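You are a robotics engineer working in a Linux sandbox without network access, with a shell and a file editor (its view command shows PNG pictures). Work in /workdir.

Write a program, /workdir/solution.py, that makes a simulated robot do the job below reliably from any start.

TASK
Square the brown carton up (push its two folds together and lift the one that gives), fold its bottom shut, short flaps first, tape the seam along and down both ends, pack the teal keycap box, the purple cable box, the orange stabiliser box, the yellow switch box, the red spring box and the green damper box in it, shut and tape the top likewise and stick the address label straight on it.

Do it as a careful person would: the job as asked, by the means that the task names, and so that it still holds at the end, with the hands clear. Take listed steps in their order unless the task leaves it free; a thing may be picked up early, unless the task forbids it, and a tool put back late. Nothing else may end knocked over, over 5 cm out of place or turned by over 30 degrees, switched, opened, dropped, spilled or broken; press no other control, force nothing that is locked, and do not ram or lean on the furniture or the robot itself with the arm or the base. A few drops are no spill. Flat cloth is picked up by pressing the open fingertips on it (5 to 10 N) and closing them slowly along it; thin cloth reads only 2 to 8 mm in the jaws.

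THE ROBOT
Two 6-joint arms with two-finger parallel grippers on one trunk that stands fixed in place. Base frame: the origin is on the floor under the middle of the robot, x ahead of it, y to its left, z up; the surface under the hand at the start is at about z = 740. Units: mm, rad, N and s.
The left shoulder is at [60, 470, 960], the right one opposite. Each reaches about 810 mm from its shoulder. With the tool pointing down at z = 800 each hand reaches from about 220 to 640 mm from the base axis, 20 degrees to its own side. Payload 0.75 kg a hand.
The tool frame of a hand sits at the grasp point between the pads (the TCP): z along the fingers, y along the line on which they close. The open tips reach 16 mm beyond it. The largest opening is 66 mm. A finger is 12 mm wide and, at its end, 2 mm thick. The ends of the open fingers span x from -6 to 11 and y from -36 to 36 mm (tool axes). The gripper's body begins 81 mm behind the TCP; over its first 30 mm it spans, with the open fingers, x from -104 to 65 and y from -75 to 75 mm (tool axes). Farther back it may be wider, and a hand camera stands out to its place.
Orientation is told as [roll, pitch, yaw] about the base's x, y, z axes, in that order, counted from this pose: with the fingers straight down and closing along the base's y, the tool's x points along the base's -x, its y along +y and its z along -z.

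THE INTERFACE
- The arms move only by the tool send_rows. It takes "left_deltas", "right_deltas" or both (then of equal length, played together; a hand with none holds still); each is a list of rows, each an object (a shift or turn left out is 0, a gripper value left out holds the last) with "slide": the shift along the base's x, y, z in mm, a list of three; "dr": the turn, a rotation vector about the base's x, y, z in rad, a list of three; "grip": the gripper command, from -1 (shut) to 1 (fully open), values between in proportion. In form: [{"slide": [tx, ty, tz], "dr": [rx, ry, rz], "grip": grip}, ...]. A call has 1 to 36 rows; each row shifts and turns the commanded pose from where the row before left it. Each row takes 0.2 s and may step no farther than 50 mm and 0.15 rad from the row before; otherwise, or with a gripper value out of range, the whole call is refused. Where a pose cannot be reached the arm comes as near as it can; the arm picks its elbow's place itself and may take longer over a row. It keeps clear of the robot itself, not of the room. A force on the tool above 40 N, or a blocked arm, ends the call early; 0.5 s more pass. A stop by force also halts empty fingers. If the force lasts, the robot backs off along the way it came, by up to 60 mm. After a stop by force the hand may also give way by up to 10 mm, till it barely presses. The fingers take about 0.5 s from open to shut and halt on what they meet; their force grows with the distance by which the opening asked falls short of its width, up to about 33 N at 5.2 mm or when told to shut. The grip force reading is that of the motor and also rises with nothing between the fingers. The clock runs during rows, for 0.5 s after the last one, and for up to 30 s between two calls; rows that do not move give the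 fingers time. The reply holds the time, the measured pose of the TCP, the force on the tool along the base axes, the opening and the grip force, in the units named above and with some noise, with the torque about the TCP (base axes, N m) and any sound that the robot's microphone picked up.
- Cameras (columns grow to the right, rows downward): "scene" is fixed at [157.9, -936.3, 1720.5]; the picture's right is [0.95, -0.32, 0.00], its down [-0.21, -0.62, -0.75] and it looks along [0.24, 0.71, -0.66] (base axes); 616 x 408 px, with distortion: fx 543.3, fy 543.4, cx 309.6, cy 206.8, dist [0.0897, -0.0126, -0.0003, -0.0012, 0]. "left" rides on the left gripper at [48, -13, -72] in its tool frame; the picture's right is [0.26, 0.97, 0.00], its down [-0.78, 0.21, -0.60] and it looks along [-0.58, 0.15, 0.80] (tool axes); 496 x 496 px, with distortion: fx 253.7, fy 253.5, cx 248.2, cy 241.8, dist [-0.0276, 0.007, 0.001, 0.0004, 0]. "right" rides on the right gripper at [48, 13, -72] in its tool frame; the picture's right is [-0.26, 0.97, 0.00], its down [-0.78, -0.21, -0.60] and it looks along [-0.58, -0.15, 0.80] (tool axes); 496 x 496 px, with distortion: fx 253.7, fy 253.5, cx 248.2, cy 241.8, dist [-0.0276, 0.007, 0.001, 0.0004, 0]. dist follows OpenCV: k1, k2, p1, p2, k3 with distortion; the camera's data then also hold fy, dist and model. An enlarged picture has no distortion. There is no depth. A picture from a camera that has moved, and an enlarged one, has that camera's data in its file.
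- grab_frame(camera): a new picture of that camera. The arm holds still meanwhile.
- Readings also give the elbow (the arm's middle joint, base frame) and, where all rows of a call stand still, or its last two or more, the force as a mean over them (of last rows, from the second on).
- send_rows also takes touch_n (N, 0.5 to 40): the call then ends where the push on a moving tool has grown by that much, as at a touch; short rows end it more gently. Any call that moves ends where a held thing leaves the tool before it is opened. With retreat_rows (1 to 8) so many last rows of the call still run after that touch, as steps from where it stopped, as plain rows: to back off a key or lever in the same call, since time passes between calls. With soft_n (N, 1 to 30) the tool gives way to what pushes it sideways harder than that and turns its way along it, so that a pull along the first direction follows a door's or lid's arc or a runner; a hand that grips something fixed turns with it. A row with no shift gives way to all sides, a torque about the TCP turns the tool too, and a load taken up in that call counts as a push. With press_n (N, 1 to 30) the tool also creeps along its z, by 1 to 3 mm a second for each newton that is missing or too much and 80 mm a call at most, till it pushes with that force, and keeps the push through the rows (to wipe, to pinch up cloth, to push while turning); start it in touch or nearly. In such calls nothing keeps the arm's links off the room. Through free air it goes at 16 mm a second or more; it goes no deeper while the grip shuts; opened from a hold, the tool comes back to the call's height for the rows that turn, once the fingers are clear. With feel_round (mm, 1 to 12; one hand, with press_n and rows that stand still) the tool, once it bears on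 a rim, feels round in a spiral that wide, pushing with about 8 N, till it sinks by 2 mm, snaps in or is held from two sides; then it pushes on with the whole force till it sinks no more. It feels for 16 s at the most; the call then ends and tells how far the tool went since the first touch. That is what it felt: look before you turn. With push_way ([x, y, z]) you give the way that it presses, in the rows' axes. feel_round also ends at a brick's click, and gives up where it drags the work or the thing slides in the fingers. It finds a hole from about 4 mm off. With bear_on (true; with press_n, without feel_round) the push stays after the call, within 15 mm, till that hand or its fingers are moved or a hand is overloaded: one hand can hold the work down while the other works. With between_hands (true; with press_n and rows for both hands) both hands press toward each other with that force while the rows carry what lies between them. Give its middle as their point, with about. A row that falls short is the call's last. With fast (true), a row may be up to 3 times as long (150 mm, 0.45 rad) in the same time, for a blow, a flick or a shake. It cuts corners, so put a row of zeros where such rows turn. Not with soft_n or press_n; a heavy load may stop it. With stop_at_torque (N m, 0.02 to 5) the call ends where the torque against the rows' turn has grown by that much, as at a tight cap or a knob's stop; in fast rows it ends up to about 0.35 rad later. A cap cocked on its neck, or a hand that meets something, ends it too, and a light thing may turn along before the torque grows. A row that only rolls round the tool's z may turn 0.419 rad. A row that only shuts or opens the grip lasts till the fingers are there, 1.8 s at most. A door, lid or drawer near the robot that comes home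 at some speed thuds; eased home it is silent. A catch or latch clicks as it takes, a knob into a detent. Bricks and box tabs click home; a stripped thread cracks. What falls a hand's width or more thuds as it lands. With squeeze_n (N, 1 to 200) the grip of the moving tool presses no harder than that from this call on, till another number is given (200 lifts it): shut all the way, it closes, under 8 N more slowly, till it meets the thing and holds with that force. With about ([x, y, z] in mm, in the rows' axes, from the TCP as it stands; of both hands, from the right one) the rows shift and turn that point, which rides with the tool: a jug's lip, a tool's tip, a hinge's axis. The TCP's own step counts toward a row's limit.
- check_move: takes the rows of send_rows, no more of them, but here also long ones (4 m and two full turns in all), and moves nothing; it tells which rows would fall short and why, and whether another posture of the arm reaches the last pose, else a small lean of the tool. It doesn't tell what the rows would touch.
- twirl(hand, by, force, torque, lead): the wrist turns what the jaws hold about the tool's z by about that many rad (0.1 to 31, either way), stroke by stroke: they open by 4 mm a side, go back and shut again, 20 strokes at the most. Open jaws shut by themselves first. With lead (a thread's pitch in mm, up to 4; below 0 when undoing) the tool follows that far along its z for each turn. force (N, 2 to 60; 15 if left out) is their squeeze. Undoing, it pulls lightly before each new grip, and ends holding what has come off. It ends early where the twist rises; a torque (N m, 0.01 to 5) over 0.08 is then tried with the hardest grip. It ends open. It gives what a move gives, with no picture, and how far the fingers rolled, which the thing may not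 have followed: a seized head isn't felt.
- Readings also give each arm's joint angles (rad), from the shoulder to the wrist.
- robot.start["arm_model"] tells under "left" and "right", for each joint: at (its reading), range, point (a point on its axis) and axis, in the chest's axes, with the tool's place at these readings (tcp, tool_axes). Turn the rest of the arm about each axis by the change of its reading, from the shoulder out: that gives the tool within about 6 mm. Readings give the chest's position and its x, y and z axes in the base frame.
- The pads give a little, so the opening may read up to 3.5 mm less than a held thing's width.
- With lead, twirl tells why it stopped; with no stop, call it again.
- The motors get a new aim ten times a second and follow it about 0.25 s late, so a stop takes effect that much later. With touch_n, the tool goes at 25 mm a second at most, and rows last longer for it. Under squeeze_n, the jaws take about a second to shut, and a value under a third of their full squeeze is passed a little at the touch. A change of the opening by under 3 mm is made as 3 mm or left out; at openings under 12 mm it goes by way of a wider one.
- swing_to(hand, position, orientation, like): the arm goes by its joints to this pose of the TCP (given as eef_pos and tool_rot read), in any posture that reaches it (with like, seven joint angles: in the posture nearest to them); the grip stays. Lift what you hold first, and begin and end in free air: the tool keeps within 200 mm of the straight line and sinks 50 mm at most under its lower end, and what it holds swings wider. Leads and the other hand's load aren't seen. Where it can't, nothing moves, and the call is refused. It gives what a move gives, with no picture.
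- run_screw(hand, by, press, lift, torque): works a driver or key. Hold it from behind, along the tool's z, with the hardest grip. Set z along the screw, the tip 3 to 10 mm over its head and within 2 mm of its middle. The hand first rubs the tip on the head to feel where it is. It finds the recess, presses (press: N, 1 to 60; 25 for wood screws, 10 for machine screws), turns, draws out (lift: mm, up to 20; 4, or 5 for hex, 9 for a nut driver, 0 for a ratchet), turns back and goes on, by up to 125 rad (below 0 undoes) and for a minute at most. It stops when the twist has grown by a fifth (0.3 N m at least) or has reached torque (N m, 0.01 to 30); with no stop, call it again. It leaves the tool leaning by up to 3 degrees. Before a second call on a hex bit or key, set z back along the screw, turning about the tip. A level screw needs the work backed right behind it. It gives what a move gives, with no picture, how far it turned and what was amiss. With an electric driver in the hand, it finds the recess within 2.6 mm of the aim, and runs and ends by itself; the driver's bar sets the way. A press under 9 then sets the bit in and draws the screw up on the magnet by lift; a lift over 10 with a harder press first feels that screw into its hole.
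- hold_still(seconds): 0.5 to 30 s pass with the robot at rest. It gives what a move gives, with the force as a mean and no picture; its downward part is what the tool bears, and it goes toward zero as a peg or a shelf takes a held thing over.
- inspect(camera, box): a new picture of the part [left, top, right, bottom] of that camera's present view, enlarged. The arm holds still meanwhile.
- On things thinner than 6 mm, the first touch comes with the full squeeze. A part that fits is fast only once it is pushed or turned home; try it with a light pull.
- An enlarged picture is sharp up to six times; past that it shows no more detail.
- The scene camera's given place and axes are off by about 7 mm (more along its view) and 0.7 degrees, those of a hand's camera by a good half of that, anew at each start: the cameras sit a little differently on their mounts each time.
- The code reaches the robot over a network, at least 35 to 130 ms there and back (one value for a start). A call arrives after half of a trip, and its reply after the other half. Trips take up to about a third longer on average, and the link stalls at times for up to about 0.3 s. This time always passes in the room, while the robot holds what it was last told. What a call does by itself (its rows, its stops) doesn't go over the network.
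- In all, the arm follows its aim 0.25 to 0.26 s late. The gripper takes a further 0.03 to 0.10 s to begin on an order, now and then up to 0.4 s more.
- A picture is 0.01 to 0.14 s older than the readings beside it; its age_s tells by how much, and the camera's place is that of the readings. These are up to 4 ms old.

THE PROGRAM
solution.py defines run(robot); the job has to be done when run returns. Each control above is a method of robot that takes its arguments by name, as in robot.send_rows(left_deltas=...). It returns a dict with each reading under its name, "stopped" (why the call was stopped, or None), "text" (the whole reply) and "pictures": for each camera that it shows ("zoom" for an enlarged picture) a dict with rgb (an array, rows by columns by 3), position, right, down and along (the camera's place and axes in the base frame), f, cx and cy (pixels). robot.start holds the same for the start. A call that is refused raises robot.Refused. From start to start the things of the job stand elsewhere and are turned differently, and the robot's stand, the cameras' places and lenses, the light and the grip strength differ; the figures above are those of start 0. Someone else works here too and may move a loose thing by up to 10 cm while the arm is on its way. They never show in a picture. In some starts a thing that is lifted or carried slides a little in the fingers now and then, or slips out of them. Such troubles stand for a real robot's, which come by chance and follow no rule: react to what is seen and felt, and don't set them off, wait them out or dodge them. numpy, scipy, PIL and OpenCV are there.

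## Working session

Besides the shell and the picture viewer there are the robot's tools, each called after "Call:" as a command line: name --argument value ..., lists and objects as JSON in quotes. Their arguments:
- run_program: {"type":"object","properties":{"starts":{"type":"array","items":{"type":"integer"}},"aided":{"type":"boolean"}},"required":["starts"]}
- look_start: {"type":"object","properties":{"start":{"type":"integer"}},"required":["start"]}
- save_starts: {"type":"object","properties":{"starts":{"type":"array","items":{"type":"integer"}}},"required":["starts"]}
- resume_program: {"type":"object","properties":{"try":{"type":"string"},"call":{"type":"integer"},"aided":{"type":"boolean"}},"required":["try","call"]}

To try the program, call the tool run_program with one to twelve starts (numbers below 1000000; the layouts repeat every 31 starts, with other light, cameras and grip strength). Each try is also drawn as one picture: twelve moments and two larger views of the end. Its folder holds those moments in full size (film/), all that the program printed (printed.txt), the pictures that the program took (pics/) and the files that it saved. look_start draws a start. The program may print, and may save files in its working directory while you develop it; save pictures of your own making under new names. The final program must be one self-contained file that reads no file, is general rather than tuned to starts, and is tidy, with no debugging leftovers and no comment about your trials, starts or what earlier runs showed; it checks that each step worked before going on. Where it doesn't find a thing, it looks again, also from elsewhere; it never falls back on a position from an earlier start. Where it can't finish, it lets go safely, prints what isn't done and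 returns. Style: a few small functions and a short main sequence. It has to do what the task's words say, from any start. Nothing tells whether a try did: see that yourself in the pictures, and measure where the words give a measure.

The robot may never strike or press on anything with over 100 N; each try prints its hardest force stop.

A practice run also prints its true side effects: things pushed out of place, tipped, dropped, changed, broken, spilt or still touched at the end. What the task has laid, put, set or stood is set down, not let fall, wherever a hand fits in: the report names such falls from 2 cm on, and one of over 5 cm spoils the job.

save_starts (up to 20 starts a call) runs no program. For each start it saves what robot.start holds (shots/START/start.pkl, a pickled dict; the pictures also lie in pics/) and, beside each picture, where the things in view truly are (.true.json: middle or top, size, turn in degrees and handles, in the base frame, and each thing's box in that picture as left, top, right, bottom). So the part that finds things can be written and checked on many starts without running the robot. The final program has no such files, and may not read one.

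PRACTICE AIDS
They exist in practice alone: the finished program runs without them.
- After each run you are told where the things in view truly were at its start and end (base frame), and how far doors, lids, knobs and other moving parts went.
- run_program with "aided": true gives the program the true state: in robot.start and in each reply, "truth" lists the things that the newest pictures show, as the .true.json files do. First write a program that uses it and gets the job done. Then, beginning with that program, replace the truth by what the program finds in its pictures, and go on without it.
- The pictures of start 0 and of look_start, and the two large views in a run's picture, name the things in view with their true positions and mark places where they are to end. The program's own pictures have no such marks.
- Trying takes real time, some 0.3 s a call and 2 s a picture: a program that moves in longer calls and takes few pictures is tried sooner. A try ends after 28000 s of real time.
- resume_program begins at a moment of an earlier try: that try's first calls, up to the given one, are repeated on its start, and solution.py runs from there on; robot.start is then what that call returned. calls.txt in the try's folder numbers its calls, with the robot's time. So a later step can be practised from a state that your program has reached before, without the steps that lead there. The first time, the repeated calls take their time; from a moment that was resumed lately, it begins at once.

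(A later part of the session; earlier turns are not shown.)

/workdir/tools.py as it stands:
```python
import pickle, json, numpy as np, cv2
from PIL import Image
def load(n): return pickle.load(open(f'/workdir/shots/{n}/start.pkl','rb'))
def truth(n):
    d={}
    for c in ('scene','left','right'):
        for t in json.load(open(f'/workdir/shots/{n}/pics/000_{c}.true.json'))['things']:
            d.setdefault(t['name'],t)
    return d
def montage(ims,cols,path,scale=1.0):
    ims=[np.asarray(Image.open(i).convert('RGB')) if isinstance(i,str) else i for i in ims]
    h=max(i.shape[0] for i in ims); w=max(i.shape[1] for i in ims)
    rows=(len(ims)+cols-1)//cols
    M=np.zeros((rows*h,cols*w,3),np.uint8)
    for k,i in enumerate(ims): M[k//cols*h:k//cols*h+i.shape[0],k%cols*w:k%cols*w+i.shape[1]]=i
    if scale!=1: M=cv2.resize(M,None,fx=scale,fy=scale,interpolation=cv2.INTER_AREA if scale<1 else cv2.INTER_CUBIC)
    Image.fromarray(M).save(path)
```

```bash
cd /workdir; cat src/d_ways.py; cat harness.py
```

```text
from c_things import *


# ---------------------------------------------------------------- ways for the hands: lists of poses, some with a push

LEANS = sorted(product(range(-48, 49, 12), range(-32, 33, 8)), key=lambda lean: lean[0] ** 2 + 2 * lean[1] ** 2)          # pitch and sideways
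SLOTS = {"teal": (63, 28, 0, 0, 30), "purple": (63, -28, 0, 0, 30), "orange": (-14, 0, 0, 90, 0),          # x, y, height and yaw in the
         "yellow": (58, 28, 36, 0, 14), "red": (58, -28, 36, 0, 14), "green": (0, 0, 36, 90, 0)}          # carton; grasp off the middle
GUN_GRASP = frame(pointing(0, 41, 180), (-45, -17, -1))


def looks(arm, point, distance):
    """Poses from which the hand's camera sees a point, a little above the middle of its picture."""
    bearing = heading(point - arm.shoulder)
    return [frame(R @ about([1, 0, 0], -12), point - distance * R[:, 2]) @ inverse(arm.eye)
            for steep, swing in ((52, 0), (52, -25), (65, 0), (52, 25), (40, 0), (80, 0))
            for R in (pointing(bearing + swing * arm.sign, steep, roll) for roll in (-90, 90))]


def box_grasps(pitch, side, off=0):
    """Tool poses on a box, from either end, the camera toward its longer part."""
    return [frame(about(UP, yaw) @ about([1, 0, 0], side)) @ frame(pointing(0, 90 - pitch, 180), (-off, 0, 13 + abs(side) / 10)) for yaw in (0, 180)]


def dragging(arm, start, end):
    """Press on the flat carton and slide it from one pose of its middle to another."""
    spot = blend(start, end, 0.5)[:3, :3].T @ [0, -105 * arm.sign, 0] + 3 * UP
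    R = pointing(heading(apply(start, spot) - arm.shoulder), 65)
    tips = [tip_at(apply(blend(start, end, t), spot), R) for t in np.linspace(0, 1, 6)]
    return [shifted(tips[0], 50 * UP), shifted(tips[0], 8 * UP), *[(T, -9 * UP) for T in tips], tips[-1], shifted(tips[-1], 50 * UP)]


def at_fold(F, dip, slide=0, push=0, lift=0):
    """The left fingertips against the fold that stays on the table. F lies under the middle of the lowest wall."""
    return F @ tip_at((slide - 117, 0, 1 + lift), pointing(0, dip, -90)), F[:3, :3] @ [push, 0, -4 * (push > 0) * (lift == 0)]


def rising_fold(skew, slide, push):
    """The place of the fold that gives, and a push from it toward the other fold."""
    fold = vec(115 + 160 * np.cos(np.radians(skew)), 0, 3 + 160 * np.sin(np.radians(skew)))
    return fold + [slide, 0, 0], push * unit(vec(-115, 0, 3) - fold)


def lifting(F, skew, slide=0, push=0, lift=0):
    """The shut right fingertips against the fold that gives."""
    fold, force = rising_fold(skew, slide + 3, push)
    return F @ tip_at(fold + (lift - 3) * UP, pointing(180, np.interp(skew, [20, 70], [62, 52]))), F[:3, :3] @ force


def cradling(F, skew, dip, slide=0, push=0, lift=0, down=0):
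    """The right hand, 50 mm open, round the fold that has risen."""
    (fold, force), (t, d) = rising_fold(skew, slide + 3, push), np.radians([skew, dip])
    upper = fold + [-50 * (np.sin(d) + np.cos(d) / np.tan(max(t, d))), 0, 3 + lift]
    return F @ tip_at(upper, pointing(180, dip, 90), TIP + [0, 25, 0]), F[:3, :3] @ force - down * UP


def pinching(arm, B):
    """Fingers round the flap of the left wall, leaning toward the hand's own end of it."""
    return B @ frame(pointing(90 + 90 * arm.sign, 56), (35 * arm.sign, 81.5, 113))


def on_flap(B, side, angle, point, R, push=0):
    """The fingertips at a point of a flap (along it, inward, out from its hinge), turned by R in the axes of its wall."""
    W = wall(B, side)
    hinge = flap(W, side, angle)
    return tip_at(apply(hinge, point), W[:3, :3] @ R), push * hinge[:3, 1]


def tucking(arm, B):
    """Fold the short flap at the hand's own end deep into the carton, so that it springs back to level only."""
    def at(angle, off=6, push=1.0):
        radius, dip = (np.interp(angle, [0, 45, 90, 152], values) for values in ([62, 55, 44, 34], [28, 32, 52, 82]))
        return on_flap(B, FAR if arm.sign > 0 else NEAR, angle, (0, -off, radius), pointing(90, dip, 90 * arm.sign), push * 270 / radius)

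    way = [at(0, 35, 0), at(0, 10, 0), *[at(angle) for angle in (10, 25, 45, 60, 75, 90, 110, 130, 152)]]
    return way, [at(angle, 10, 0) for angle in (125, 100, 75)] + [shifted(at(75)[0], 80 * UP)]


def holding_down(B):
    """Fold the far flap with the side of the right fingers and press it on the boxes under it; as many poses as in tucking."""
    def at(angle, off=8, push=0, down=0):
        radius, along, dip = (np.interp(angle, [0, 45, 98], values) for values in ([62, 55, 50], [0, -10, -30], [58, 62, 74]))
        T, force = on_flap(B, FAR, angle, (along, -off, radius), pointing(0, dip, 180), push)
        return T, force - down * UP

    way = [at(0, 35), at(0, 12), *[at(angle, 8, 4.5) for angle in (15, 30, 45, 60, 75, 90)], *[at(98, 3, 0, 16)] * 3]
    return [shifted(way[0][0], 50 * UP)] + way


def spreading(arm, B):
    """Bend the long flap on the hand's own side outward."""
    def at(angle, inward=4, radius=55, push=0):
        R = pointing(90, np.interp(-angle, [0, 90], [55, 75]), 90 * arm.sign)
        return on_flap(B, RIGHT if arm.sign > 0 else LEFT, angle, (0, inward, radius), R, push)

    way = [at(0, 35, 120), at(0, 35), at(0, 8), *[at(angle, push=-4.5) for angle in range(-20, -101, -20)]]
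    return way, [at(-75, 8), at(-55, 15), shifted(at(-55, 15)[0], 70 * UP)]


def closing(arm, B, start, hold=6):
    """Fold the long flap on the hand's own side from its angle start down on the short ones."""
    def at(angle, off=7, push=0):
        R = pointing(90, np.interp(angle, [-30, 30, 90], [18, 25, 30]))
        return on_flap(B, RIGHT if arm.sign > 0 else LEFT, angle, (0, -off, 58), R, push)

    first = at(start, 25)[0]
    way = [backed(first, 45), first, *[at(angle, 7, 4.5) for angle in np.linspace(start + 8, 78, 8)], at(90, 5, hold)]
    return way, [at(65, 12), at(40, 25), backed(at(40, 25)[0], 50)]


def clamping(arm, B, dip, off=0, push=0, half_turns=0.0, height=0):
    """Open fingers against the long wall on the hand's own side, as the carton is turned over about them."""
    turned = B @ frame(p=height * UP) @ frame(rot_y(np.pi * half_turns))
    return turned @ tip_at((0, -arm.sign * (83 + off), 0), pointing(90 * arm.sign, dip, 180)), arm.sign * push * B[:3, 1]


def rolling(B, x, z, lean):
    """The pose of the tape gun with its roller at this place over the seam and its handle leaning toward the near end."""
    return B @ frame(rot_z(-np.pi / 2) @ about([1, 0, 0], lean) @ rot_y(np.pi / 2), (x, 0, z)) @ inverse(ROLLER)


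def straddling(B):
    """The open left fingers press both long flaps down at the near end, and later leave to the side."""
    way = [(B @ tip_at((-70, y, z), pointing(0, 45, 180)), -down * UP)
           for y, z, down in ((0, 130, 0), (0, 75, 2), (0, 53, 8), (0, 53, 14), (0, 75, 0), (80, 85, 0))]
    return way[:4], way[4:]


def steadying(B):
    """The shut left fingers press on the shut carton beside the seam, and later leave."""
    way = [(B @ tip_at((-10, y, z), pointing(-75, 40)), -down * UP) for y, z, down in ((100, 100, 0), (65, 70, 0), (62, 51, 3), (62, 51, 18))]
    return way, way[2::-1]
"""development only: logging, resuming, dry runs"""
import sys,pickle,glob,os,time,traceback
sys.path.insert(0,'/workdir/src'); sys.path.insert(0,'/workdir')
import a_core,b_see,c_things,d_ways,e_job
from e_job import *
np.set_printoptions(precision=1,suppress=True,linewidth=220)
def _box(lo,hi,d=9):
    g=np.stack(np.meshgrid(*[np.linspace(a,b,max(2,int((b-a)/d)+1)) for a,b in zip(lo,hi)],indexing='ij'),-1).reshape(-1,3)
    return g[((g==lo)|(g==hi)).any(1)]
BODY=np.r_[_box((-28,-76,-110),(28,76,-81)),_box((-30,-35,-230),(30,35,-110)),_box((-104,-25,-150),(-30,25,-108)),_box((30,-25,-95),(65,25,-72))]
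def fingers(gap=0):
    return np.array([[x*(6+.22*(16-z))+2.5,s*(gap/2+t*(2+.25*(16-z))),z] for z in np.linspace(16,-75,14) for x in (-1,0,1) for s in (-1,1) for t in (0,1)])
class Counted:
    def __init__(s,robot,n=0): s._r=robot; s.n=n; s.start=robot.start; s.Refused=robot.Refused; s.t=robot.start.get('time',0)
    def __getattr__(s,k):
        f=getattr(s._r,k)
        def g(**kw):
            s.n+=1; r=f(**kw); s.t=r.get('time',s.t); return r
        return g
def tname(t):
    n=t['name']
    return 'gun' if 'gun' in n else 'label' if n=='address label' else n.split()[0] if n.endswith('box') else n
def cartontruth(truth,guess):
    """B pose, skew and flaps nearest to the guess"""
    import dv
    E=[t for t in truth if t['name'].startswith('brown carton') and 'inside' not in t['name']]
    if len(E)<3: return None
    K,th,e=dv.cartonpose(E); t=np.radians(th); K=K@frame(p=(0,80*np.cos(t),80-80*np.sin(t)))
    B=K@frame(np.array([[0,0,-1],[-1,0,0],[0,1,0.]]))
    B=max((B@frame(about(a,d)) for a,d in (([1,0,0],0),([1,0,0],180),([0,1,0],180),([0,0,1],180))),key=lambda T:np.trace(T[:3,:3].T@guess[:3,:3]))
    return B,th,' '.join(sorted(''.join(w[0] for w in t['name'].split()[2:4])+'%d'%t['now'] for t in E if t['name'].endswith('flap') and t['now']))
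class Dev(Job):
    verbose=False
    def setup(s): s.truth={}; s.fresh={}; s.shots=[]
    def say(s,*a): print('%5.0f'%s.robot.t,*a,flush=True)
    def view(s,arm):
        r=s.robot.grab_frame(camera=arm.side); p=r['pictures'][arm.side]; v=View(p,arm); s.got(r)
        s.shots.append(dict(t=s.robot.t,side=arm.side,q=arm.q,pose=v.pose,white=arm.white,truth=r.get('truth'),carton=pickle.dumps(s.carton),at=dict(s.at),pic={**p,'rgb':cv2.imencode('.png',p['rgb'])[1]}))
        return v
    def got(s,r):
        for t in r.get('truth') or []: s.truth[tname(t)]=s.fresh[tname(t)]=t
    def scene(s,point=None,r=170):
        if isinstance(s.robot._r,Fake): return
        if point is None: s.got(s.robot.grab_frame(camera='scene')); return
        p=s.cam; x=np.array([p['right'],p['down'],p['along']])@(np.array(point)-p['position']); u=x[:2]/x[2]*p['f']+[p['cx'],p['cy']]; k=r*p['f']/x[2]
        s.got(s.robot.inspect(camera='scene',box=[int(v) for v in (max(0,u[0]-1.5*k),max(0,u[1]-k),min(615,u[0]+1.5*k),min(407,u[1]+k))]))
    def peek(s,tag='',r=190):
        if isinstance(s.robot._r,Fake): return
        s.scene(s.carton.pose()[:3,3],r); c=cartontruth(s.fresh.values(),s.carton.pose())
        if c: s.say('  peek',tag,c[0][:3,3].round(),'yaw %.0f'%heading(c[0][:3,0]),'tilt %.0f'%np.degrees(np.arccos(c[0][2,2])),'skew %.0f'%c[1],c[2])
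    def send(s,rows,**o):
        ok=super().send(rows,**o); s.fresh={}
        for l in s.reply['text'].split('\n'):
            if l and l!='heard: snap rip' and not l.startswith(('left_','right_','time','chest','left joints','right joints','stops so')) and l!='heard: rip' and 'rip, rip' not in l: s.say('   >>',l[:130])
        return ok
    def play(s,paths,grips=None,free=False,**o):
        want={a:a.true(p[-1][:6]) for a,p in paths.items()}; f=s.robot._r
        if isinstance(f,Fake): f.check(s,paths,grips)
        ok=super().play(paths,grips,free,**o)
        if s.verbose:
            for a in paths: s.say('    ',a.side[0],apply(a.true(),TIP).round(),'err',(apply(a.true(),TIP)-apply(want[a],TIP)).round(),'F',a.force.round(),'gap',a.gap)
        return ok
    def note(s,name,pose):
        t=s.fresh.get(name) or (s.truth.get(name) if s.carton is None else None)
        if t and 'centre' in t:
            e=pose[:3,3]-t['centre']; a=(heading(pose[:3,0])-t['yaw']+45)%90-45
            if s.verbose or np.abs(e).max()>5 or abs(a)>3: s.say('  note',name,pose[:3,3].round(),'err',e,'%.1f'%a)
        return super().note(name,pose)
    def see_carton(s,*arms,**k):
        if isinstance(s.robot._r,Fake):
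            s.obstacles['carton']=s.carton.bulk()
            for a in arms: s.look(a,s.carton.bulk()[0][:3,3])
            return s.carton.pose()
        n=len(s.shots); old=Carton.match; shares=[]
        def m(c,*a,**kw): shares.append(old(c,*a,**kw)); return shares[-1]
        Carton.match=m
        try: B=super().see_carton(*arms,**k)
        finally:
            Carton.match=old; c=s.carton; B=c.pose(); T={t['name']:t for x in s.shots[n:] for t in x['truth'] or []}; g=cartontruth(T.values(),B)
            s.say('  carton',c.place.round(),'skew %.0f'%c.skew,c.flaps.round(),np.round(shares,2).tolist(),*(['| err',B[:3,3]-g[0][:3,3],np.degrees(turn_of(B[:3,:3]@g[0][:3,:3].T)),'skew %.0f'%g[1],g[2]] if g else []))
        return B
    def hold_gun(s,H):
        super().hold_gun(H); s.say('  hold',H[:3,3],np.degrees(turn_of(H[:3,:3]@GUN_GRASP[:3,:3].T)))
    def feel(s,B,*a):
        v=s.verbose; s.verbose=False; x=super().feel(B,*a); s.verbose=v; s.say('  feel',x); return x
    def wait(s,seconds):
        super().wait(seconds)
        if s.verbose: s.peek('held')
    def save(s,tag):
        d={k:v for k,v in s.__dict__.items() if k not in('robot','reply','shots')}; pickle.dump((d,s.robot.n),open(f'state_{tag}.pkl','wb'))
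        s.say('==',tag,'done at call',s.robot.n)
class Fake:
    class Refused(Exception): pass
    def __init__(s,n):
        import tools
        s.start=tools.load(n); s.truth=tools.truth(n); s.t=0; s.gap={'left':66,'right':66}; s.n=n; s.worst={}
    def reply(s):
        r=dict(s.start); r['time']=s.t; r['text']=''; r['stopped']=None
        for a in s.job.arms:
            T=a.forward(a.goal); r[a.side+'_eef_pos']=T[:3,3]; r[a.side+'_tool_rot']=Rotation.from_matrix(T[:3,:3]@np.diag([-1,1,-1])).as_euler('xyz')
            r[a.side+'_joint angles']=np.insert(a.goal,2,0); r[a.side+'_finger_gap']=s.gap[a.side]
        return r
    def send_rows(s,**k):
        caller=[f.name for f in traceback.extract_stack()]
        for h in s.gap:
            for row in k.get(h+'_deltas',[]):
                if 'grip' in row: s.gap[h]=33*(row['grip']+1) if row['grip']>-1 else 44 if 'take' in caller else 22 if 'take_gun' in caller else 2.4 if 'stand' in caller else 0
        s.t+=.5+.2*len(k.get('left_deltas') or k.get('right_deltas')); r=s.reply()
        if 'feel' in caller:
            s.n+=1; r['text']='heard: rip' if s.n%6==0 else ''
        elif 'tape' in ' '.join(caller): r['text']='heard: snap rip'
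        return r
    def grab_frame(s,**k): return s.reply()
    def hold_still(s,seconds): s.t+=seconds; return s.reply()
    def check(s,job,paths,grips):
        from scipy.spatial import cKDTree
        st=[f for f in traceback.extract_stack() if f.filename.endswith('e_job.py')]; where='>'.join(f'{f.name}:{f.lineno}' for f in st[-2:]); m=max(map(len,paths.values()))
        P={a:resample([np.r_[a.goal,a.push],*paths[a]],np.linspace(0,1,m//2+2))[:,:6] if a in paths else [a.goal]*(m//2+2) for a in job.arms}; w={}
        def low(k,v): w[k]=min(w.get(k,999),v)
        obs=[b for k,b in job.obstacles.items() if k!='carton']; cb=job.carton.blocks() if job.carton else None
        for i in range(m//2+2):
            pts={a:np.r_[apply(a.true(P[a][i]),np.r_[BODY,fingers(s.gap[a.side])]),a.outline(P[a][i])[len(HULL):]] for a in job.arms}
            low('hands',cKDTree(pts[job.left]).query(pts[job.right])[0].min())
            for a in paths:
                q=P[a][i]; b=pts[a][:len(BODY)]; k=a.side[0]
                low(k+'stretch',605-a.stretch(a.true(q))); low(k+'limit',np.degrees(np.minimum(q-LIMITS[:,0],LIMITS[:,1]-q).min())+5); low(k+'table',b[:,2].min()-TABLE+10)
                low(k+'shelf',min(np.maximum(pts[a][:,0]-x,pts[a][:,2]-z).min() for x,z in SHELF)+5)
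                if obs: low(k+'things',distance(obs,b).min()+5)
                if cb: low(k+'carton',distance(cb,b).min()+5)
        for a in paths: low(a.side[0]+'jump',25-np.degrees(np.abs(np.diff([a.goal]+[p[:6] for p in paths[a]],axis=0)).max()))
        bad={k:int(v) for k,v in w.items() if v<12}
        if bad: print('      !',where,bad)
def dry(n,steps):
    f=Fake(n); j=Dev(Counted(f)); j.setup(); f.job=j; T={tname(t):t for t in f.truth.values()}; c=T['brown carton']
    lab=np.array(T['label']['centre']); G=T.get('gun') or dict(centre=[495-50*(n in(3,6,18,23)),{18:-403}.get(n,-271+50*round((lab[1]+400)/50*.8)),769],yaw=10)
    F=level(*c['centre'],c['yaw'])@frame(p=(80,0,6)); edge=max(max(T[b]['centre'][1] for b in BOXES)+40,G['centre'][1]+780)
    things={b:level(*T[b]['centre'],T[b]['yaw']) for b in BOXES}; things.update(gun=level(*G['centre'],G['yaw']),label=level(*lab,T['label']['yaw']+90)); things['flat carton']=F
    e_job.locate=lambda name,*a: j.at.get(name,things[name]); e_job.calibrate=lambda *a:999; e_job.table_top=lambda v:(PLAN[...,0]>260)&(PLAN[...,0]<660)&(PLAN[...,1]<edge)
    Carton.match=lambda c,*a,**k:.9-.1*abs(c.place[3]+90)/180; e_job.fit=lambda shape,colour,views,x,*a:(np.array(x,float),.9,99)
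    v=View(f.start['pictures']['left'],j.left); v.balance=lambda:0
    def view(a): w=__import__('copy').copy(v); w.arm=a; return w
    j.view=view; j.save=lambda tag:0
    play(j,steps)
def play(j,steps):
    try:
        for k,st in enumerate(steps):
            if callable(st): st(j); continue
            getattr(j,st.rstrip('2'))(); j.save(st)
        j.say('END')
    except Exception as e:
        j.say('FAILED',repr(e),' < '.join(f'{f.name}:{f.lineno}' for f in traceback.extract_tb(e.__traceback__)[::-1][:6]))
    finally:
        if j.shots: pickle.dump(j.shots,open('shots.pkl','wb'))
def start(robot,steps,src=None,verbose=False):
    if src:
        d,n=pickle.load(open(f'/workdir/runs/{src[0]}/state_{src[1]}.pkl','rb')); j=Dev.__new__(Dev); j.__dict__.update(d); j.robot=Counted(robot,n); j.reply=robot.start; j.shots=[]
    else:
        j=Dev(Counted(robot)); j.setup(); j.cam={k:v for k,v in robot.start['pictures']['scene'].items() if k!='rgb'}
    j.verbose=verbose; play(j,steps)
STEPS=['survey','plan_work','clear_room','square_up','shut_bottom','tape']
if __name__=='__main__':
    for n in (range(31) if sys.argv[1]=='all' else map(int,sys.argv[1].split(','))):
        print('--- start',n); dry(n,STEPS[:int(sys.argv[2])] if len(sys.argv)>2 else STEPS)
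```

```bash
cd /workdir; cat src/b_see.py src/c_things.py; cat solution.py
```

```text
from a_core import *


# ---------------------------------------------------------------- pictures

class View:
    """A picture of a hand's camera, the place of that camera and the colours as they would be in white light."""

    def __init__(self, picture, arm):
        self.rgb, self.arm, self.q, self.told = picture["rgb"].astype(np.float32), arm, arm.q, camera_frame(picture)
        self.focal, self.middle = vec(picture["f"], picture.get("fy", picture["f"])), vec(picture["cx"], picture["cy"])
        self.dist = np.array(picture.get("dist", np.zeros(5)), float)
        light = self.rgb[::4, ::4].reshape(-1, 3) + 1
        light = light[light.min(axis=1) >= np.percentile(light.min(axis=1), 75)]
        self.white = np.median(light, axis=0)
        self.balance()
        self.place()

    def balance(self):
        white = self.white if self.arm.white is None else self.arm.white
        self.hsv = cv2.cvtColor((self.rgb * (white[1] / self.white[1] / white)).astype(np.float32), cv2.COLOR_RGB2HSV)
        self.dark = (self.hsv[..., 2] < 0.12) | ((self.hsv[..., 2] < 0.36) & (self.hsv[..., 1] < 0.3))

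    def place(self):
        """Correct the camera's told place by what is known of the arm's errors."""
        self.pose = self.arm.true(self.q) @ inverse(self.arm.forward(self.q)) @ self.told @ self.arm.mount
        return self.pose

    def project(self, points):
        x = apply(inverse(self.pose), points)
        u = x[..., :2] / np.maximum(x[..., 2:], 1)
        k1, k2, p1, p2, _ = self.dist
        a, b, r2 = *np.clip(np.moveaxis(u, -1, 0), -2, 2), np.minimum((u ** 2).sum(axis=-1), 3)
        bent = np.stack([2 * p1 * a * b + p2 * (r2 + 2 * a * a), p1 * (r2 + 2 * b * b) + 2 * p2 * a * b], axis=-1)
        return (u * (1 + k1 * r2 + k2 * r2 ** 2)[..., None] + bent) * self.focal + self.middle

    def rays(self, pixels):
        """Unit directions in the camera's own axes."""
        u = cv2.undistortPoints(((np.asarray(pixels, float) - self.middle) / self.focal).reshape(-1, 1, 2), np.eye(3), self.dist)
        rays = np.c_[u.reshape(-1, 2), np.ones(len(u))]
        return rays / np.linalg.norm(rays, axis=1, keepdims=True)

    def mask(self, colour):
        hue, width, low, high, least = COLOURS[colour]
        h, s, v = np.moveaxis(self.hsv, -1, 0)
        return ((np.abs((h - hue + 180) % 360 - 180) <= width) & (s >= low) & (s <= high) & (v > least)).astype(np.float32)


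COLOURS = {"teal": (184, 20, 0.3, 1, 0.13), "purple": (270, 30, 0.3, 1, 0.13), "orange": (22, 6, 0.62, 1, 0.2),          # hue, its width,
           "yellow": (48, 9, 0.6, 1, 0.2), "red": (3, 11, 0.5, 1, 0.15), "green": (111, 28, 0.35, 1, 0.13),          # saturation from and to,
           "card": (31, 7, 0.33, 0.8, 0.12), "blue": (213, 16, 0.35, 1, 0.13), "white": (0, 180, 0, 0.22, 0.5),          # least brightness
           "cool": (205, 150, 0, 1, 0)}


def sample(image, pixels):
    """Values of an image at these pixels; not a number outside it."""
    flat = np.clip(pixels, -9, 9999).reshape(-1, 2).astype(np.float32)
    padded = np.resize(flat, (len(flat) // 1024 + 1, 1024, 2))
    values = cv2.remap(image.astype(np.float32, copy=False), padded, None, cv2.INTER_LINEAR, borderValue=(np.nan,) * 3)
    return values.reshape(-1, *image.shape[2:])[:len(flat)].reshape(pixels.shape[:-1] + image.shape[2:])


def solve(residuals, x, scale, prior, origin=0):
    """One robust Gauss-Newton step. prior tells how far each number is expected to lie from origin."""
    r = residuals(x)
    weight = 1 / (1 + (r / scale) ** 2) / scale
    J = np.array([(residuals(x + step) - r) * 100 * weight for step in np.diag(prior) / 100]).T
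    return x - prior * np.linalg.solve(J.T @ J + np.eye(len(x)), J.T @ (r * weight) + (x - origin) / prior)


def matches(views):
    """Features that two views share: the numbers of the views and the two rays."""
    found, rows, sift = [], [], cv2.SIFT_create(1200, contrastThreshold=0.02, enable_precise_upscale=True)
    for view in views:
        grey = cv2.cvtColor(np.sqrt(view.rgb * 255), cv2.COLOR_RGB2GRAY).astype(np.uint8)
        points, marks = sift.detectAndCompute(grey, 1 - cv2.dilate(view.dark.astype(np.uint8) & (cv2.blur(grey, (9, 9)) < 110), np.ones((7, 7))))
        found.append(None if len(points) < 9 else (view.rays([p.pt for p in points]), np.sqrt(marks / marks.sum(axis=1, keepdims=True))))
    for i, j in combinations([k for k, f in enumerate(found) if f], 2):
        unlike = 1 - found[i][1] @ found[j][1].T
        best, (first, second) = unlike.argmin(axis=1), np.partition(unlike, 1, axis=1)[:, :2].T
        good = (first < 0.6 * second) & (unlike.argmin(axis=0)[best] == np.arange(len(best)))
        rows.append(np.c_[np.tile([i, j], (good.sum(), 1)), found[i][0][good], found[j][0][best[good]]])
    rows = np.concatenate(rows)
    return rows[:, 0].astype(int), rows[:, 1].astype(int), rows[:, 2:5], rows[:, 5:]


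def calibrate(arms, views):
    """Find the errors of both arms and their cameras that make rays to shared features meet. Tells how many then do."""
    i, j, first, second = matches(views)

    def misses(x):
        for arm, part in zip(arms, x.reshape(2, 3, 6)):
            arm.offsets, arm.mount = part[0], nudge(part[1])
            arm.base = frame(p=arm.shoulder) @ nudge(part[2]) @ frame(p=-arm.shoulder)
        poses = np.array([view.place() for view in views])
        a, b = np.einsum("nij,nj->ni", poses[i, :3, :3], first), np.einsum("nij,nj->ni", poses[j, :3, :3], second)
        across_a, across_b = (np.cross(poses[j, :3, 3] - poses[i, :3, 3], ray) for ray in (a, b))
        return views[0].focal[0] * (across_a * b).sum(axis=1) / np.sqrt((across_a ** 2 + across_b ** 2).sum(axis=1) + 1)

    prior = np.tile([0.01, 0.01, 0.015, 0.04, 0.04, 0.04, 0.005, 0.005, 0.005, 3, 3, 8, 0.002, 0.002, 0.001, 5, 5, 3], 2)
    x = np.zeros(36)
    for scale in (40, 20, 10, 5, 3, 2, 1.2, 0.8, 0.8, 0.8):
        x = solve(misses, x, scale, prior)
    return (np.abs(misses(x)) < 0.7).sum()


# ---------------------------------------------------------------- shapes: lists of blocks, each a frame and its half sizes

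EDGES = np.array([np.roll([0, a, b], k) for k in range(3) for a in (-1, 1) for b in (-1, 1)], float)          # their middles


def block(T, low, high):
    return T @ frame(p=(vec(*low) + high) / 2), np.abs(vec(*high) - low) / 2


def disc(T, radius, low, high):
    a, b = radius * np.cos(np.pi / 20), radius * np.sin(np.pi / 20)
    return [block(T @ level(0, 0, 0, yaw), (-a, -b, low), (a, b, high)) for yaw in range(0, 180, 18)]


def placed(T, blocks):
    return [(T @ F, half) for F, half in blocks]


def stacked(blocks):
    return np.array([T for T, _ in blocks]), np.array([half for _, half in blocks])


def local(blocks, points):
    """The points in the axes of each block."""
    frames, _ = stacked(blocks)
    return (points - frames[:, None, :3, 3]) @ frames[:, :3, :3]


def on_blocks(blocks, which, where):
    frames, halves = stacked(blocks)
    return np.einsum("nij,nj->ni", frames[which, :3, :3], halves[which] * where) + frames[which, :3, 3]


def distance(blocks, points):
    """How far each point lies outside the shape."""
    beyond = np.abs(local(blocks, points)) - stacked(blocks)[1][:, None]
    return (np.linalg.norm(np.maximum(beyond, 0), axis=2) + np.minimum(beyond.max(axis=2), 0)).min(axis=0)


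def meets(blocks, eye, points):
    """How far along the rays from eye through the points they first meet the shape, in lengths of that way."""
    origin, halves = local(blocks, eye[None]), stacked(blocks)[1][:, None]
    way = local(blocks, points) - origin + 1e-9
    enter, leave = ((-halves * np.sign(way) - origin) / way).max(axis=2), ((halves * np.sign(way) - origin) / way).min(axis=2)
    return np.where((enter < leave) & (leave > 0), enter, np.inf).min(axis=0)


def outline(blocks, view):
    """Points on the shape's outline in a view: their blocks, their places on these, and the way outward for one pixel."""
    eye, rows = view.pose[:3, 3], []
    for number, (T, half) in enumerate(blocks):
        facing = (EDGES * apply(inverse(T), eye) > half).sum(axis=1)
        for middle in EDGES[facing == 1]:
            along = (middle == 0) * 1.0
            n = min(40, int(half @ along * view.focal[0] / np.linalg.norm(apply(T, middle * half) - eye) / 2.5))
            rows += [np.r_[number, middle + t * along, T[:3, :3] @ along, T[:3, :3] @ middle] for t in (2 * np.arange(n) + 1) / max(n, 1) - 1]
    rows = np.reshape(rows, (-1, 10))
    which, where = rows[:, 0].astype(int), rows[:, 1:4]
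    points = on_blocks(blocks, which, where)
    depth, out = (points - eye) @ view.pose[:3, 2], np.cross(points - eye, rows[:, 4:7])
    out *= (np.sign((out * rows[:, 7:]).sum(axis=1)) / np.linalg.norm(out, axis=1) * depth / view.focal[0])[:, None]
    keep = (depth > 40) & np.isinf(meets(blocks, eye, points + 1.2 * out)) & np.isinf(meets(blocks, eye, points + 4 * out))
    keep &= np.isfinite(sample(view.dark, view.project(points)))
    return which[keep], where[keep], out[keep]


def borders(view, mask, points, out, reach, on_dark):
    """Where the border of a colour lies near these points: pixels, outward normals, which were found and which are in plain view."""
    pixels = view.project(points)
    normals = view.project(points + out) - pixels
    normals /= np.linalg.norm(normals, axis=1, keepdims=True) + 1e-9
    steps = np.arange(-reach - 2.5, reach + 2.6, 0.5)
    lines = pixels[:, None] + steps[:, None] * normals[:, None]
    rgb, inside, dark = sample(view.rgb, lines), sample(mask, lines), sample(view.dark, lines) * (not on_dark)
    contrast = np.linalg.norm(rgb[:, 6:-4] - rgb[:, 4:-6], axis=2)
    score = np.nan_to_num(np.sqrt(contrast) * (contrast > 7) * inside[:, :-10] * (1 - 0.8 * inside[:, 10:]) * (1 - dark[:, 10:]))
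    best, rows = np.clip((score / (1 + (steps[5:-5] / reach) ** 2)).argmax(axis=1), 1, score.shape[1] - 2), np.arange(len(score))
    before, peak, after = (contrast[rows, best + k] for k in (-1, 0, 1))
    shift = steps[5 + best] + np.clip(np.nan_to_num((before - after) / np.minimum(before - 2 * peak + after, -1e-6)), -2, 2) / 4
    return pixels + shift[:, None] * normals, normals, score[rows, best] > 1, dark[:, len(steps) // 2 + np.array([-5, 5])].max(axis=1) < 0.5


def fit(shape, colour, views, x, prior, reaches=(10, 6, 3, 2)):
    """Fit the outline of shape(x) to a colour in the views. Gives x, the share of the outline that agrees, and its length."""
    masks = [cv2.morphologyEx(view.mask(colour), cv2.MORPH_CLOSE, np.ones((3, 3))) for view in views]
    origin = x = np.asarray(x, float)
    for reach in reaches:
        blocks, seen, plain = shape(x), [], 0
        for view, mask in zip(views, masks):
            which, where, out = outline(blocks, view)
            if len(which):
                pixels, normals, found, clear = borders(view, mask, on_blocks(blocks, which, where), out, reach, colour in ("white", "cool"))
                seen.append((view, which[found], where[found], pixels[found], normals[found]))
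                plain += (clear | found).sum()

        def misses(x):
            blocks = shape(x)
            return np.concatenate([[]] + [((view.project(on_blocks(blocks, which, where)) - pixels) * normals).sum(axis=1)
                                          for view, which, where, pixels, normals in seen])

        for _ in range(3):
            x = solve(misses, x, max(1.2, reach / 2), np.asarray(prior, float), origin)
    agree = (np.abs(misses(x)) < 1.3).sum()
    return x, agree / max(plain, 1), agree


def seek(blocks, colour, views, reach, turning):
    """The level shift and turn, of up to reach mm and turning degrees, that best lays the shape's outline on a colour."""
    middle, step = stacked(blocks)[0][:, :3, 3].mean(axis=0), max(reach / 10, 4)
    shifts = np.array([[x, y, 0] for x in np.arange(-reach, reach + 1, step) for y in np.arange(-reach, reach + 1, step)])
    yaws = np.linspace(-turning, turning, 2 * int(turning / 7) + 1)
    score = np.zeros((len(yaws), len(shifts)))
    for view in views:
        which, where, out = (a[::3] for a in outline(blocks, view))
        if len(which):
            mask = cv2.GaussianBlur(view.mask(colour) + 0.4 * view.dark, (0, 0), 2)
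            for side in (-1, 1):
                points = on_blocks(blocks, which, where) - middle + side * step * out / np.linalg.norm(out, axis=1, keepdims=True)
                for k, yaw in enumerate(yaws):
                    values = sample(mask, view.project(apply(level(*middle, yaw), points) + shifts[:, None]))
                    score[k] -= side * np.nan_to_num(values, nan=0.4).sum(axis=1)
    k, n = np.unravel_index(score.argmax(), score.shape)
    return level(*(middle + shifts[n]), yaws[k]) @ frame(p=-middle)


# ---------------------------------------------------------------- the table from above

CELL = 4.0
PLAN = np.stack(np.meshgrid(np.arange(160, 861, CELL), np.arange(-760, 761, CELL), indexing="ij"), axis=-1)


def cells(z):
    return np.dstack([PLAN, np.full(PLAN.shape[:2], z)])


def around(point, radius):
    return np.linalg.norm(PLAN - point[:2], axis=2) < radius


def plan(views, colour, z):
    """For each cell of the plan, the share of the views that show this colour there at height z. Dark may be a finger."""
    shown, seen = np.zeros(PLAN.shape[:2]), np.full(PLAN.shape[:2], 0.3)
    for view in views:
        pixels, way = view.project(cells(z)), view.pose[:3, 3] - cells(z)
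        weight = np.nan_to_num(1 - 0.8 * sample(view.dark, pixels)) * np.maximum(way[..., 2] / np.linalg.norm(way, axis=2), 0) ** 2
        shown, seen = shown + weight * np.nan_to_num(sample(view.mask(colour), pixels)), seen + weight
    return (shown / seen).astype(np.float32)


def footprint(blocks, yaw):
    """A patch of cells round a shape that is turned by yaw: how far each lies outside it, seen from above."""
    n = int(max(np.linalg.norm(T[:2, 3]) + np.hypot(*half[:2]) for T, half in blocks) / CELL) + 6
    patch = np.stack(np.meshgrid(*[np.arange(-n, n + 1) * CELL] * 2, 0, indexing="ij"), axis=-1).reshape(-1, 3)
    return distance([(T, half + 999 * UP) for T, half in placed(level(0, 0, 0, yaw), blocks)], patch).reshape(2 * n + 1, -1)


def best_place(image, blocks, allowed, yaws):
    """Where on a plan a shape is filled best and its surroundings least: x, y and yaw."""
    found = []
    for yaw in yaws:
        beyond = footprint(blocks, yaw)
        inner, ring = beyond < 0, (beyond > 3) & (beyond < 16)
        score = cv2.filter2D(image, -1, inner / inner.sum() - 1.5 * ring / ring.sum(), borderType=cv2.BORDER_CONSTANT) + 3 * allowed
        found.append((score.max(), *PLAN.reshape(-1, 2)[score.argmax()], yaw))
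    return max(found)[1:]


def table_top(views):
    """The cells of the plan that the white table covers."""
    white = ((plan(views, "white", TABLE) > 0.45) & (PLAN[..., 0] < 660)).astype(np.uint8)
    _, labels, sizes, _ = cv2.connectedComponentsWithStats(cv2.morphologyEx(white, cv2.MORPH_OPEN, np.ones((3, 3))))
    pieces = np.isin(labels, 1 + np.flatnonzero(sizes[1:, 4] > 600))
    return cv2.fillConvexPoly(np.zeros_like(white), cv2.convexHull(cv2.findNonZero(pieces.astype(np.uint8))), 1) > 0
from b_see import *


# ---------------------------------------------------------------- the things of the job

HERE = np.eye(4)
BOXES = ("teal", "purple", "orange", "yellow", "red", "green")
ROLL, ROLLER = frame(p=(36.5, 8.5, 0)), frame(p=(141.5, -50.5, 0))          # on the tape gun, which points along x from its handle
HANDLE = [block(HERE, (-153, -28, -11), (-21.5, -6, 11)), block(HERE, (-153, -23, -16), (-21.5, -11, 16))]
THINGS = {name: (name, [(HERE, vec(45 if n < 3 else 27.5, 22.5, 18))], 18, 24) for n, name in enumerate(BOXES)}          # colour, shape,
THINGS["gun"] = ("blue", HANDLE + disc(ROLL, 37, 27, 29), 29, 48)                                # height of its middle and of its colour
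THINGS["label"] = ("white", [(HERE, vec(57, 38, 0.2))], 75, 75)
THINGS["flat carton"] = ("card", [(HERE, vec(195, 126, 4))], 8, 10)
BULK = {"gun": block(HERE, (-153, -63, -29), (154, 63, 32)), "label": block(HERE, (-57, -60, -75), (84, 60, 1))}
RIGHT, FAR, LEFT, NEAR = range(4)          # the carton's walls


def locate(name, views, allowed, base=TABLE, yaws=range(0, 360, 6)):
    """The pose of a thing that lies level within the allowed cells, or None if the views do not show it."""
    colour, blocks, middle, top = THINGS[name]
    x, y, yaw = best_place(plan(views, colour, base + top), blocks, allowed, yaws)
    fits = [fit(lambda p: placed(level(*p), blocks), colour, views, [x, y, base + middle, yaw + more], [10, 10, 3, 12], (14, 8, 4, 2))
            for more in ((0, 60, 120) if name in BOXES else (0,))]
    p, share, length = max(fits, key=lambda found: found[1])
    return level(*p) if share > 0.45 and length > 25 else None


class Carton:
    """The carton as last seen. Its x runs along the seam, its y across, its z to the end that is worked on."""

    def __init__(self, flat):
        self.place = vec(*apply(flat, [-80, 0, 0])[:2], TABLE + 83, heading(flat[:3, 0]))
        self.tilt, self.skew, self.flaps, self.under = 90.0, 2.2, np.zeros(4), 0.0          # skew: the angle between the walls

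    def pose(self):
        return level(*self.place) @ frame(about([1, 0, 0], self.tilt))

    def blocks(self):
        blocks = []
        for side in range(4):
            W, (width, height) = wall(self.pose(), side, self.skew), ((115, 48), (80, 44))[side % 2]
            blocks += [block(W, (-width, -3, -height), (width, 0, height)),
                       block(flap(W, side, self.flaps[side]), (2 - width, -3, 0), (width - 2, 0, 80)),
                       block(flap(W @ frame(rot_y(np.pi)), side, self.under), (2 - width, -3, 0), (width - 2, 0, 80))]
        return blocks

    def bulk(self):
        points = apply(inverse(self.pose()), np.concatenate([apply(T, EDGES * half) for T, half in self.blocks()]))
        return block(self.pose(), points.min(axis=0), points.max(axis=0))

    def shape(self, x):
        self.place, self.skew, self.flaps = x[:4], x[4], x[5:]
        return self.blocks()

    def match(self, views, skew=0.01, flaps=0.01):
        """Fit it to the views, with the walls and flaps this many degrees free. Tells the share of its outline that agrees."""
        prior = np.r_[20, 20, 1.5, 10, skew, flaps * np.ones(4)]
        x, share, length = fit(self.shape, "card", views, np.r_[self.place, self.skew, self.flaps], prior, (20, 12, 7, 4, 2))
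        self.shape(x)
        return share * (length > 40)


def wall(B, side, skew=90.0):
    """The middle of the inner face of a wall: x along it, y inward, z toward its flap."""
    across = 160 * rot_z(np.radians(skew))[:, 0]
    corners = [vec(-115, -80, 0), vec(115, -80, 0), vec(115, -80, 0) + across, vec(-115, -80, 0) + across]
    a, b = corners[side], corners[(side + 1) % 4]
    return B @ level(*(a + b) / 2, heading(b - a))


def flap(W, side, angle):
    """The hinge of a wall's flap that is folded inward by angle: z runs out along the flap."""
    return W @ frame(about([1, 0, 0], -angle), (0, 0, (48, 44)[side % 2]))
import sys; sys.path.insert(0,'/workdir')
from harness import *
import dv
def roll(j,B,*places,**k):
    j.snd=[]; Job.roll(j,B,*places,**k); R=j.right; G=R.true()@inverse(j.hold); p=places[-1]
    j.scene(apply(B,[p[0],0,30]),70); t=j.fresh.get('gun'); x=''
    if t: Gt=dv.gunpose(t,G[:3,:3]); x=apply(inverse(B),Gt[:3,3]).round(),round(-np.degrees(np.arcsin(B[:3,0]@Gt[:3,0])))
    j.say(p,'read',apply(inverse(B)@G,ROLLER[:3,3]).round(),'true',*x,'F',(B[:3,:3].T@R.force).round(),R.gap,j.snd)
def send(j,rows,**o):
    ok=Rig.send(j,rows,**o); j.fresh={}; j.snd=getattr(j,'snd',[])+[l[6:] for l in j.reply['text'].split('\n') if l.startswith('heard')]; return ok
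Dev.roll=roll; Dev.send=send; Job.heard=lambda j,s: s in str(j.snd)
def run(robot):
    start(robot,['tape',lambda j:j.peek()],('070_start0','shut_bottom'))
```

```bash
cd /workdir; ls runs/073_start0/pics | head -60; cat runs/073_start0/printed.txt | cut -c1-170 | tail -50; cat mm.py; cat tmp/tape5.py
```

```text
150_right.json
150_right.png
153_right.json
153_right.png
159_right.json
159_right.png
161_left.json
161_left.png
167_right.json
167_right.png
169_zoom.json
169_zoom.png
171_zoom.json
171_zoom.png
173_zoom.json
173_zoom.png
175_zoom.json
175_zoom.png
177_zoom.json
177_zoom.png
179_zoom.json
179_zoom.png
182_zoom.json
182_zoom.png
184_zoom.json
184_zoom.png
186_zoom.json
186_zoom.png
188_zoom.json
188_zoom.png
194_zoom.json
194_zoom.png
196_zoom.json
196_zoom.png
198_zoom.json
198_zoom.png
200_zoom.json
200_zoom.png
202_zoom.json
202_zoom.png
205_zoom.json
205_zoom.png
207_zoom.json
207_zoom.png
209_zoom.json
209_zoom.png
211_zoom.json
211_zoom.png
213_zoom.json
213_zoom.png
215_zoom.json
215_zoom.png
  280   hold [-45. -17.  -1.] [0. 0. 0.]
  284   hold [-42.77 -17.94  -1.19] [ 1.14 -2.14 -0.12]
  285   carton [386. -19. 870. -22.] skew 88 [52. 92. 53. 92.] [0.8] | err [ 3.16 -0.72  1.06] [ 0.12 -0.05 -0.34] skew 88 bb51 fb51 ft0 lb89 rb89
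  300   hold [-46.37 -18.18  -1.29] [ 1.32 -5.04 -0.58]
  304 (142, 0, 5) read [144.   0.   5.] true [140.   2.   5.] -5 F [12. 16.  1.] 21.6 []
  305 (np.int64(132), 0, 5) read [135.   1.   5.] true [130.   3.   5.] -5 F [10. 15.  0.] 21.6 []
  306 (np.int64(128), 0, 5) read [134.  -1.   5.] true [131.   1.   5.] -6 F [12. 16.  0.] 21.6 []
  308 (np.int64(124), 0, 5) read [135.  -2.   5.] true [131.  -2.   6.] -6 F [13. 15.  1.] 21.6 []
  309 (np.int64(120), 0, 5) read [134.  -2.   6.] true [131.  -1.   5.] -7 F [12. 15. -0.] 21.6 []
  310 (np.int64(116), 0, 5) read [132.  -2.   6.] true [130.  -2.   5.] -8 F [12. 14.  1.] 21.6 []
  312 (np.int64(112), 0, 5) read [131.  -4.   7.] true [131.  -2.   6.] -9 F [13. 15.  0.] 21.6 []
  313 (np.int64(108), 0, 5) read [128.  -4.   7.] true [129.  -7.   5.] -9 F [13. 14.  1.] 21.8 [' rip']
  313   feel 104
  318 (np.int64(104), 72, 20) read [103.   1.  76.] true [99. -2. 74.] -20 F [ 6. 16.  2.] 21.6 [' rip']
  322 (-5, 63, 15) read [ 0. -3. 61.] true [-3. -9. 60.] -16 F [4. 9. 5.] 21.6 [' rip, rip, rip']
  342 (-105, 63, 45) read [-108.   -5.   59.] true [-109.   -9.   60.] -46 F [ 3. -3.  2.] 21.8 [' rip, rip, rip, rip']
  344 (-130, 60, 52) read [-136.   -5.   50.] true [-139.   -8.   49.] -51 F [  6. -11.  -7.] 21.6 []
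  346 (-136, 42, 55) read [-136.   -1.   43.] true [-138.   -6.   42.] -55 F [ 0.  1. -1.] 21.6 []
  348 (np.int64(-128), 42, 55) read [-129.    0.   45.] true [-132.   -3.   43.] -55 F [-8. 12. -4.] 21.6 []
  349 (np.int64(-124), 42, 55) read [-128.    1.   45.] true [-131.   -3.   42.] -54 F [-9. 11. -3.] 21.6 []
  350 (np.int64(-120), 42, 55) read [-126.    0.   45.] true [-132.   -3.   40.] -53 F [-10.  12.  -4.] 21.6 []
  352 (np.int64(-116), 42, 55) read [-125.    1.   44.] true [-132.   -3.   38.] -53 F [-11.  12.  -3.] 21.6 []
  353 (np.int64(-112), 42, 55) read [-124.    2.   43.] true [-132.   -2.   36.] -51 F [-11.  11.  -4.] 21.8 []
  354 (np.int64(-108), 42, 55) read [-122.    2.   43.] true [-130.   -1.   35.] -51 F [-13.  11.  -4.] 21.8 [' rip']
  354   feel -104
  358 (np.int64(-104), -10, 55) read [-119.    2.  -11.] true [-132.   -2.  -23.] -49 F [-6.  1.  0.] 22.1 [' rip']
  361 (np.int64(-110), -10, 30) read [-127.    6.    1.] true [-143.   -1.   -5.] -25 F [-8.  2. -3.] 22.1 []
  361 FAILED Failed('the tape was not cut') tape:400 < play:148
import sys,glob
from tools import *
run=sorted(glob.glob('/workdir/runs/*'))[-1] if len(sys.argv)<2 or sys.argv[1]=='-' else glob.glob('/workdir/runs/'+sys.argv[1]+'*')[0]
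f=[x for x in sorted(glob.glob(run+'/pics/*.png')) if '/000_' not in x]
if len(sys.argv)>2: f=eval('f['+sys.argv[2]+']') if ':' in sys.argv[2] else [f[int(i)] for i in sys.argv[2].split(',')]
cols=int(sys.argv[3]) if len(sys.argv)>3 else 3
print(run,[x.split('/')[-1][:-4] for x in f])
montage(f,cols,'/workdir/tmp/m.png',float(sys.argv[4]) if len(sys.argv)>4 else 0.8)
import sys; sys.path.insert(0,'/workdir')
from dv import *
import re
def run(robot):
    b=Dev(robot,'051'); L,R=b.arms; b.quiet=True
    K,th=seecarton(b); B=upright(b,K); Q=B[:3,:3]; H=b.mem['H']; X=Q[:,0]
    az=np.degrees(np.arctan2(Q[1,0],Q[0,0]))+180
    T=lambda x,z,a: frame(gun_axes(az,a),apply(B,[x,0,z]))@inverse(H)
    def see(r=110,x=70):
        b.around(apply(B,[x,0,30]),r)
        if fake(b): return
        t=b.thing('blue tape gun')
        if t:
            G=gunpose(t,(R.true()@H)[:3,:3]); print('t',b.reply['time'],'roller',apply(inverse(B),G[:3,3]).round(),'read',apply(inverse(B),(R.true()@H)[:3,3]).round(),'goal',apply(inverse(B),(R.true(R.goal)@H)[:3,3]).round(),'lean',np.degrees(np.arcsin(X@G[:3,0])).round(),'F',(Q.T@R.force).round())
            return G
    def feel(pose):
        for d in range(0,44,4):
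            b.go(R,pose(d),step=8)
            if re.search(r'heard:.*rip',b.reply['text']) or fake(b) and d>16: print('d',d); return d+4
    b.go(R,shifted(R.true(R.goal),[0,-20,120]),free=True)
    R.load=apply(H,[[0,0,0],[-105,113,0],[-105,5,0]])
    b.travel(R,[T(160,95,30),T(160,40,15),T(155,0,5),T(130,0,5),T(115,65,15),T(0,65,15),T(-115,65,45),T(-130,0,50)])
    b.go(R,T(160,40,15),T(155,5,5),free=True)
    log=pickle.load(open('/workdir/runs/054_start0/log.pkl','rb')); H=b.mem['H']=pickle.loads(log[max(log)])[2]['H']; R.point=H[:3,3]
    b.go(R,T(145,0,5),free=True); see()
    d=feel(lambda d:T(128-d,0,5)); x=128-d
    b.go(R,T(x,0,5),T(x,45,12),T(x,74,20),step=6); see()
    b.go(R,T(min(x,106),72,20),(T(min(x,106),63,20),-12*UP),step=6); see()
    b.go(R,(T(-5,63,15),-12*UP),step=8); see(130,50)
    S=lambda x,y,z,az,d,r,f=0: (tip_at(apply(B,[x,y,z]),Q@pointing(az,d,r)),-f*UP)
    b.go(L,S(-70,0,75,0,45,180),S(-70,80,85,0,45,180),step=12)
    b.travel(L,[S(-10,100,100,-75,40,0)[0],S(-10,62,51,-75,40,0)[0]],grip=-1)
    b.play({L:L.line([S(-10,65,70,-75,40,0),S(-10,62,51,-75,40,0,3),S(-10,62,51,-75,40,0,18)],10)},{L:-1})
    b.go(R,(T(-105,63,45),-12*UP),step=10); see(110,-70)
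    b.go(R,(T(-130,60,52),-6*UP),T(-136,42,55),step=6); see(110,-70)
    d=feel(lambda d:T(-128+d,42,55)); x=-128+d; see(110,-70)
    b.go(R,T(x,42,55),T(x,-10,55),step=6); see(110,-70)
    b.go(R,T(x-6,-10,30),step=8); see(110,-70)
    b.go(R,T(-165,-10,28),T(-175,90,28),step=8,free=True); seecarton(b)
    b.go(L,shifted(L.true(L.goal),[20,50,50]),free=True)
    b.go(R,shifted(R.true(R.goal),[40,-200,30]),free=True)
    b.travel(L,[B@tip_at([-170,90,60],pointing(-45,15,180))],grip=1); b.pic('left')
```

```bash
cd /workdir; python3 - <<'E'
from tools import *
import glob
f=[f'runs/073_start0/pics/{n}_zoom.png' for n in (169,171,184,196,198,200,211,213,215)]
montage(f,3,'tmp/m.png',0.75)
E
python3 -c "
from PIL import Image; print(Image.open('/workdir/tmp/m.png').size)"; cat /workdir/runs/073_start0/calls.txt | tail -5 | cut -c1-200; ls /workdir/runs/073_start0
```

```text
(1386, 925)
167 354.4 s inspect
168 357.6 s send_rows
169 357.6 s inspect
170 361.1 s send_rows
171 361.2 s inspect
calls.txt
film
film.png
pics
printed.txt
shots.pkl
solution.py
```

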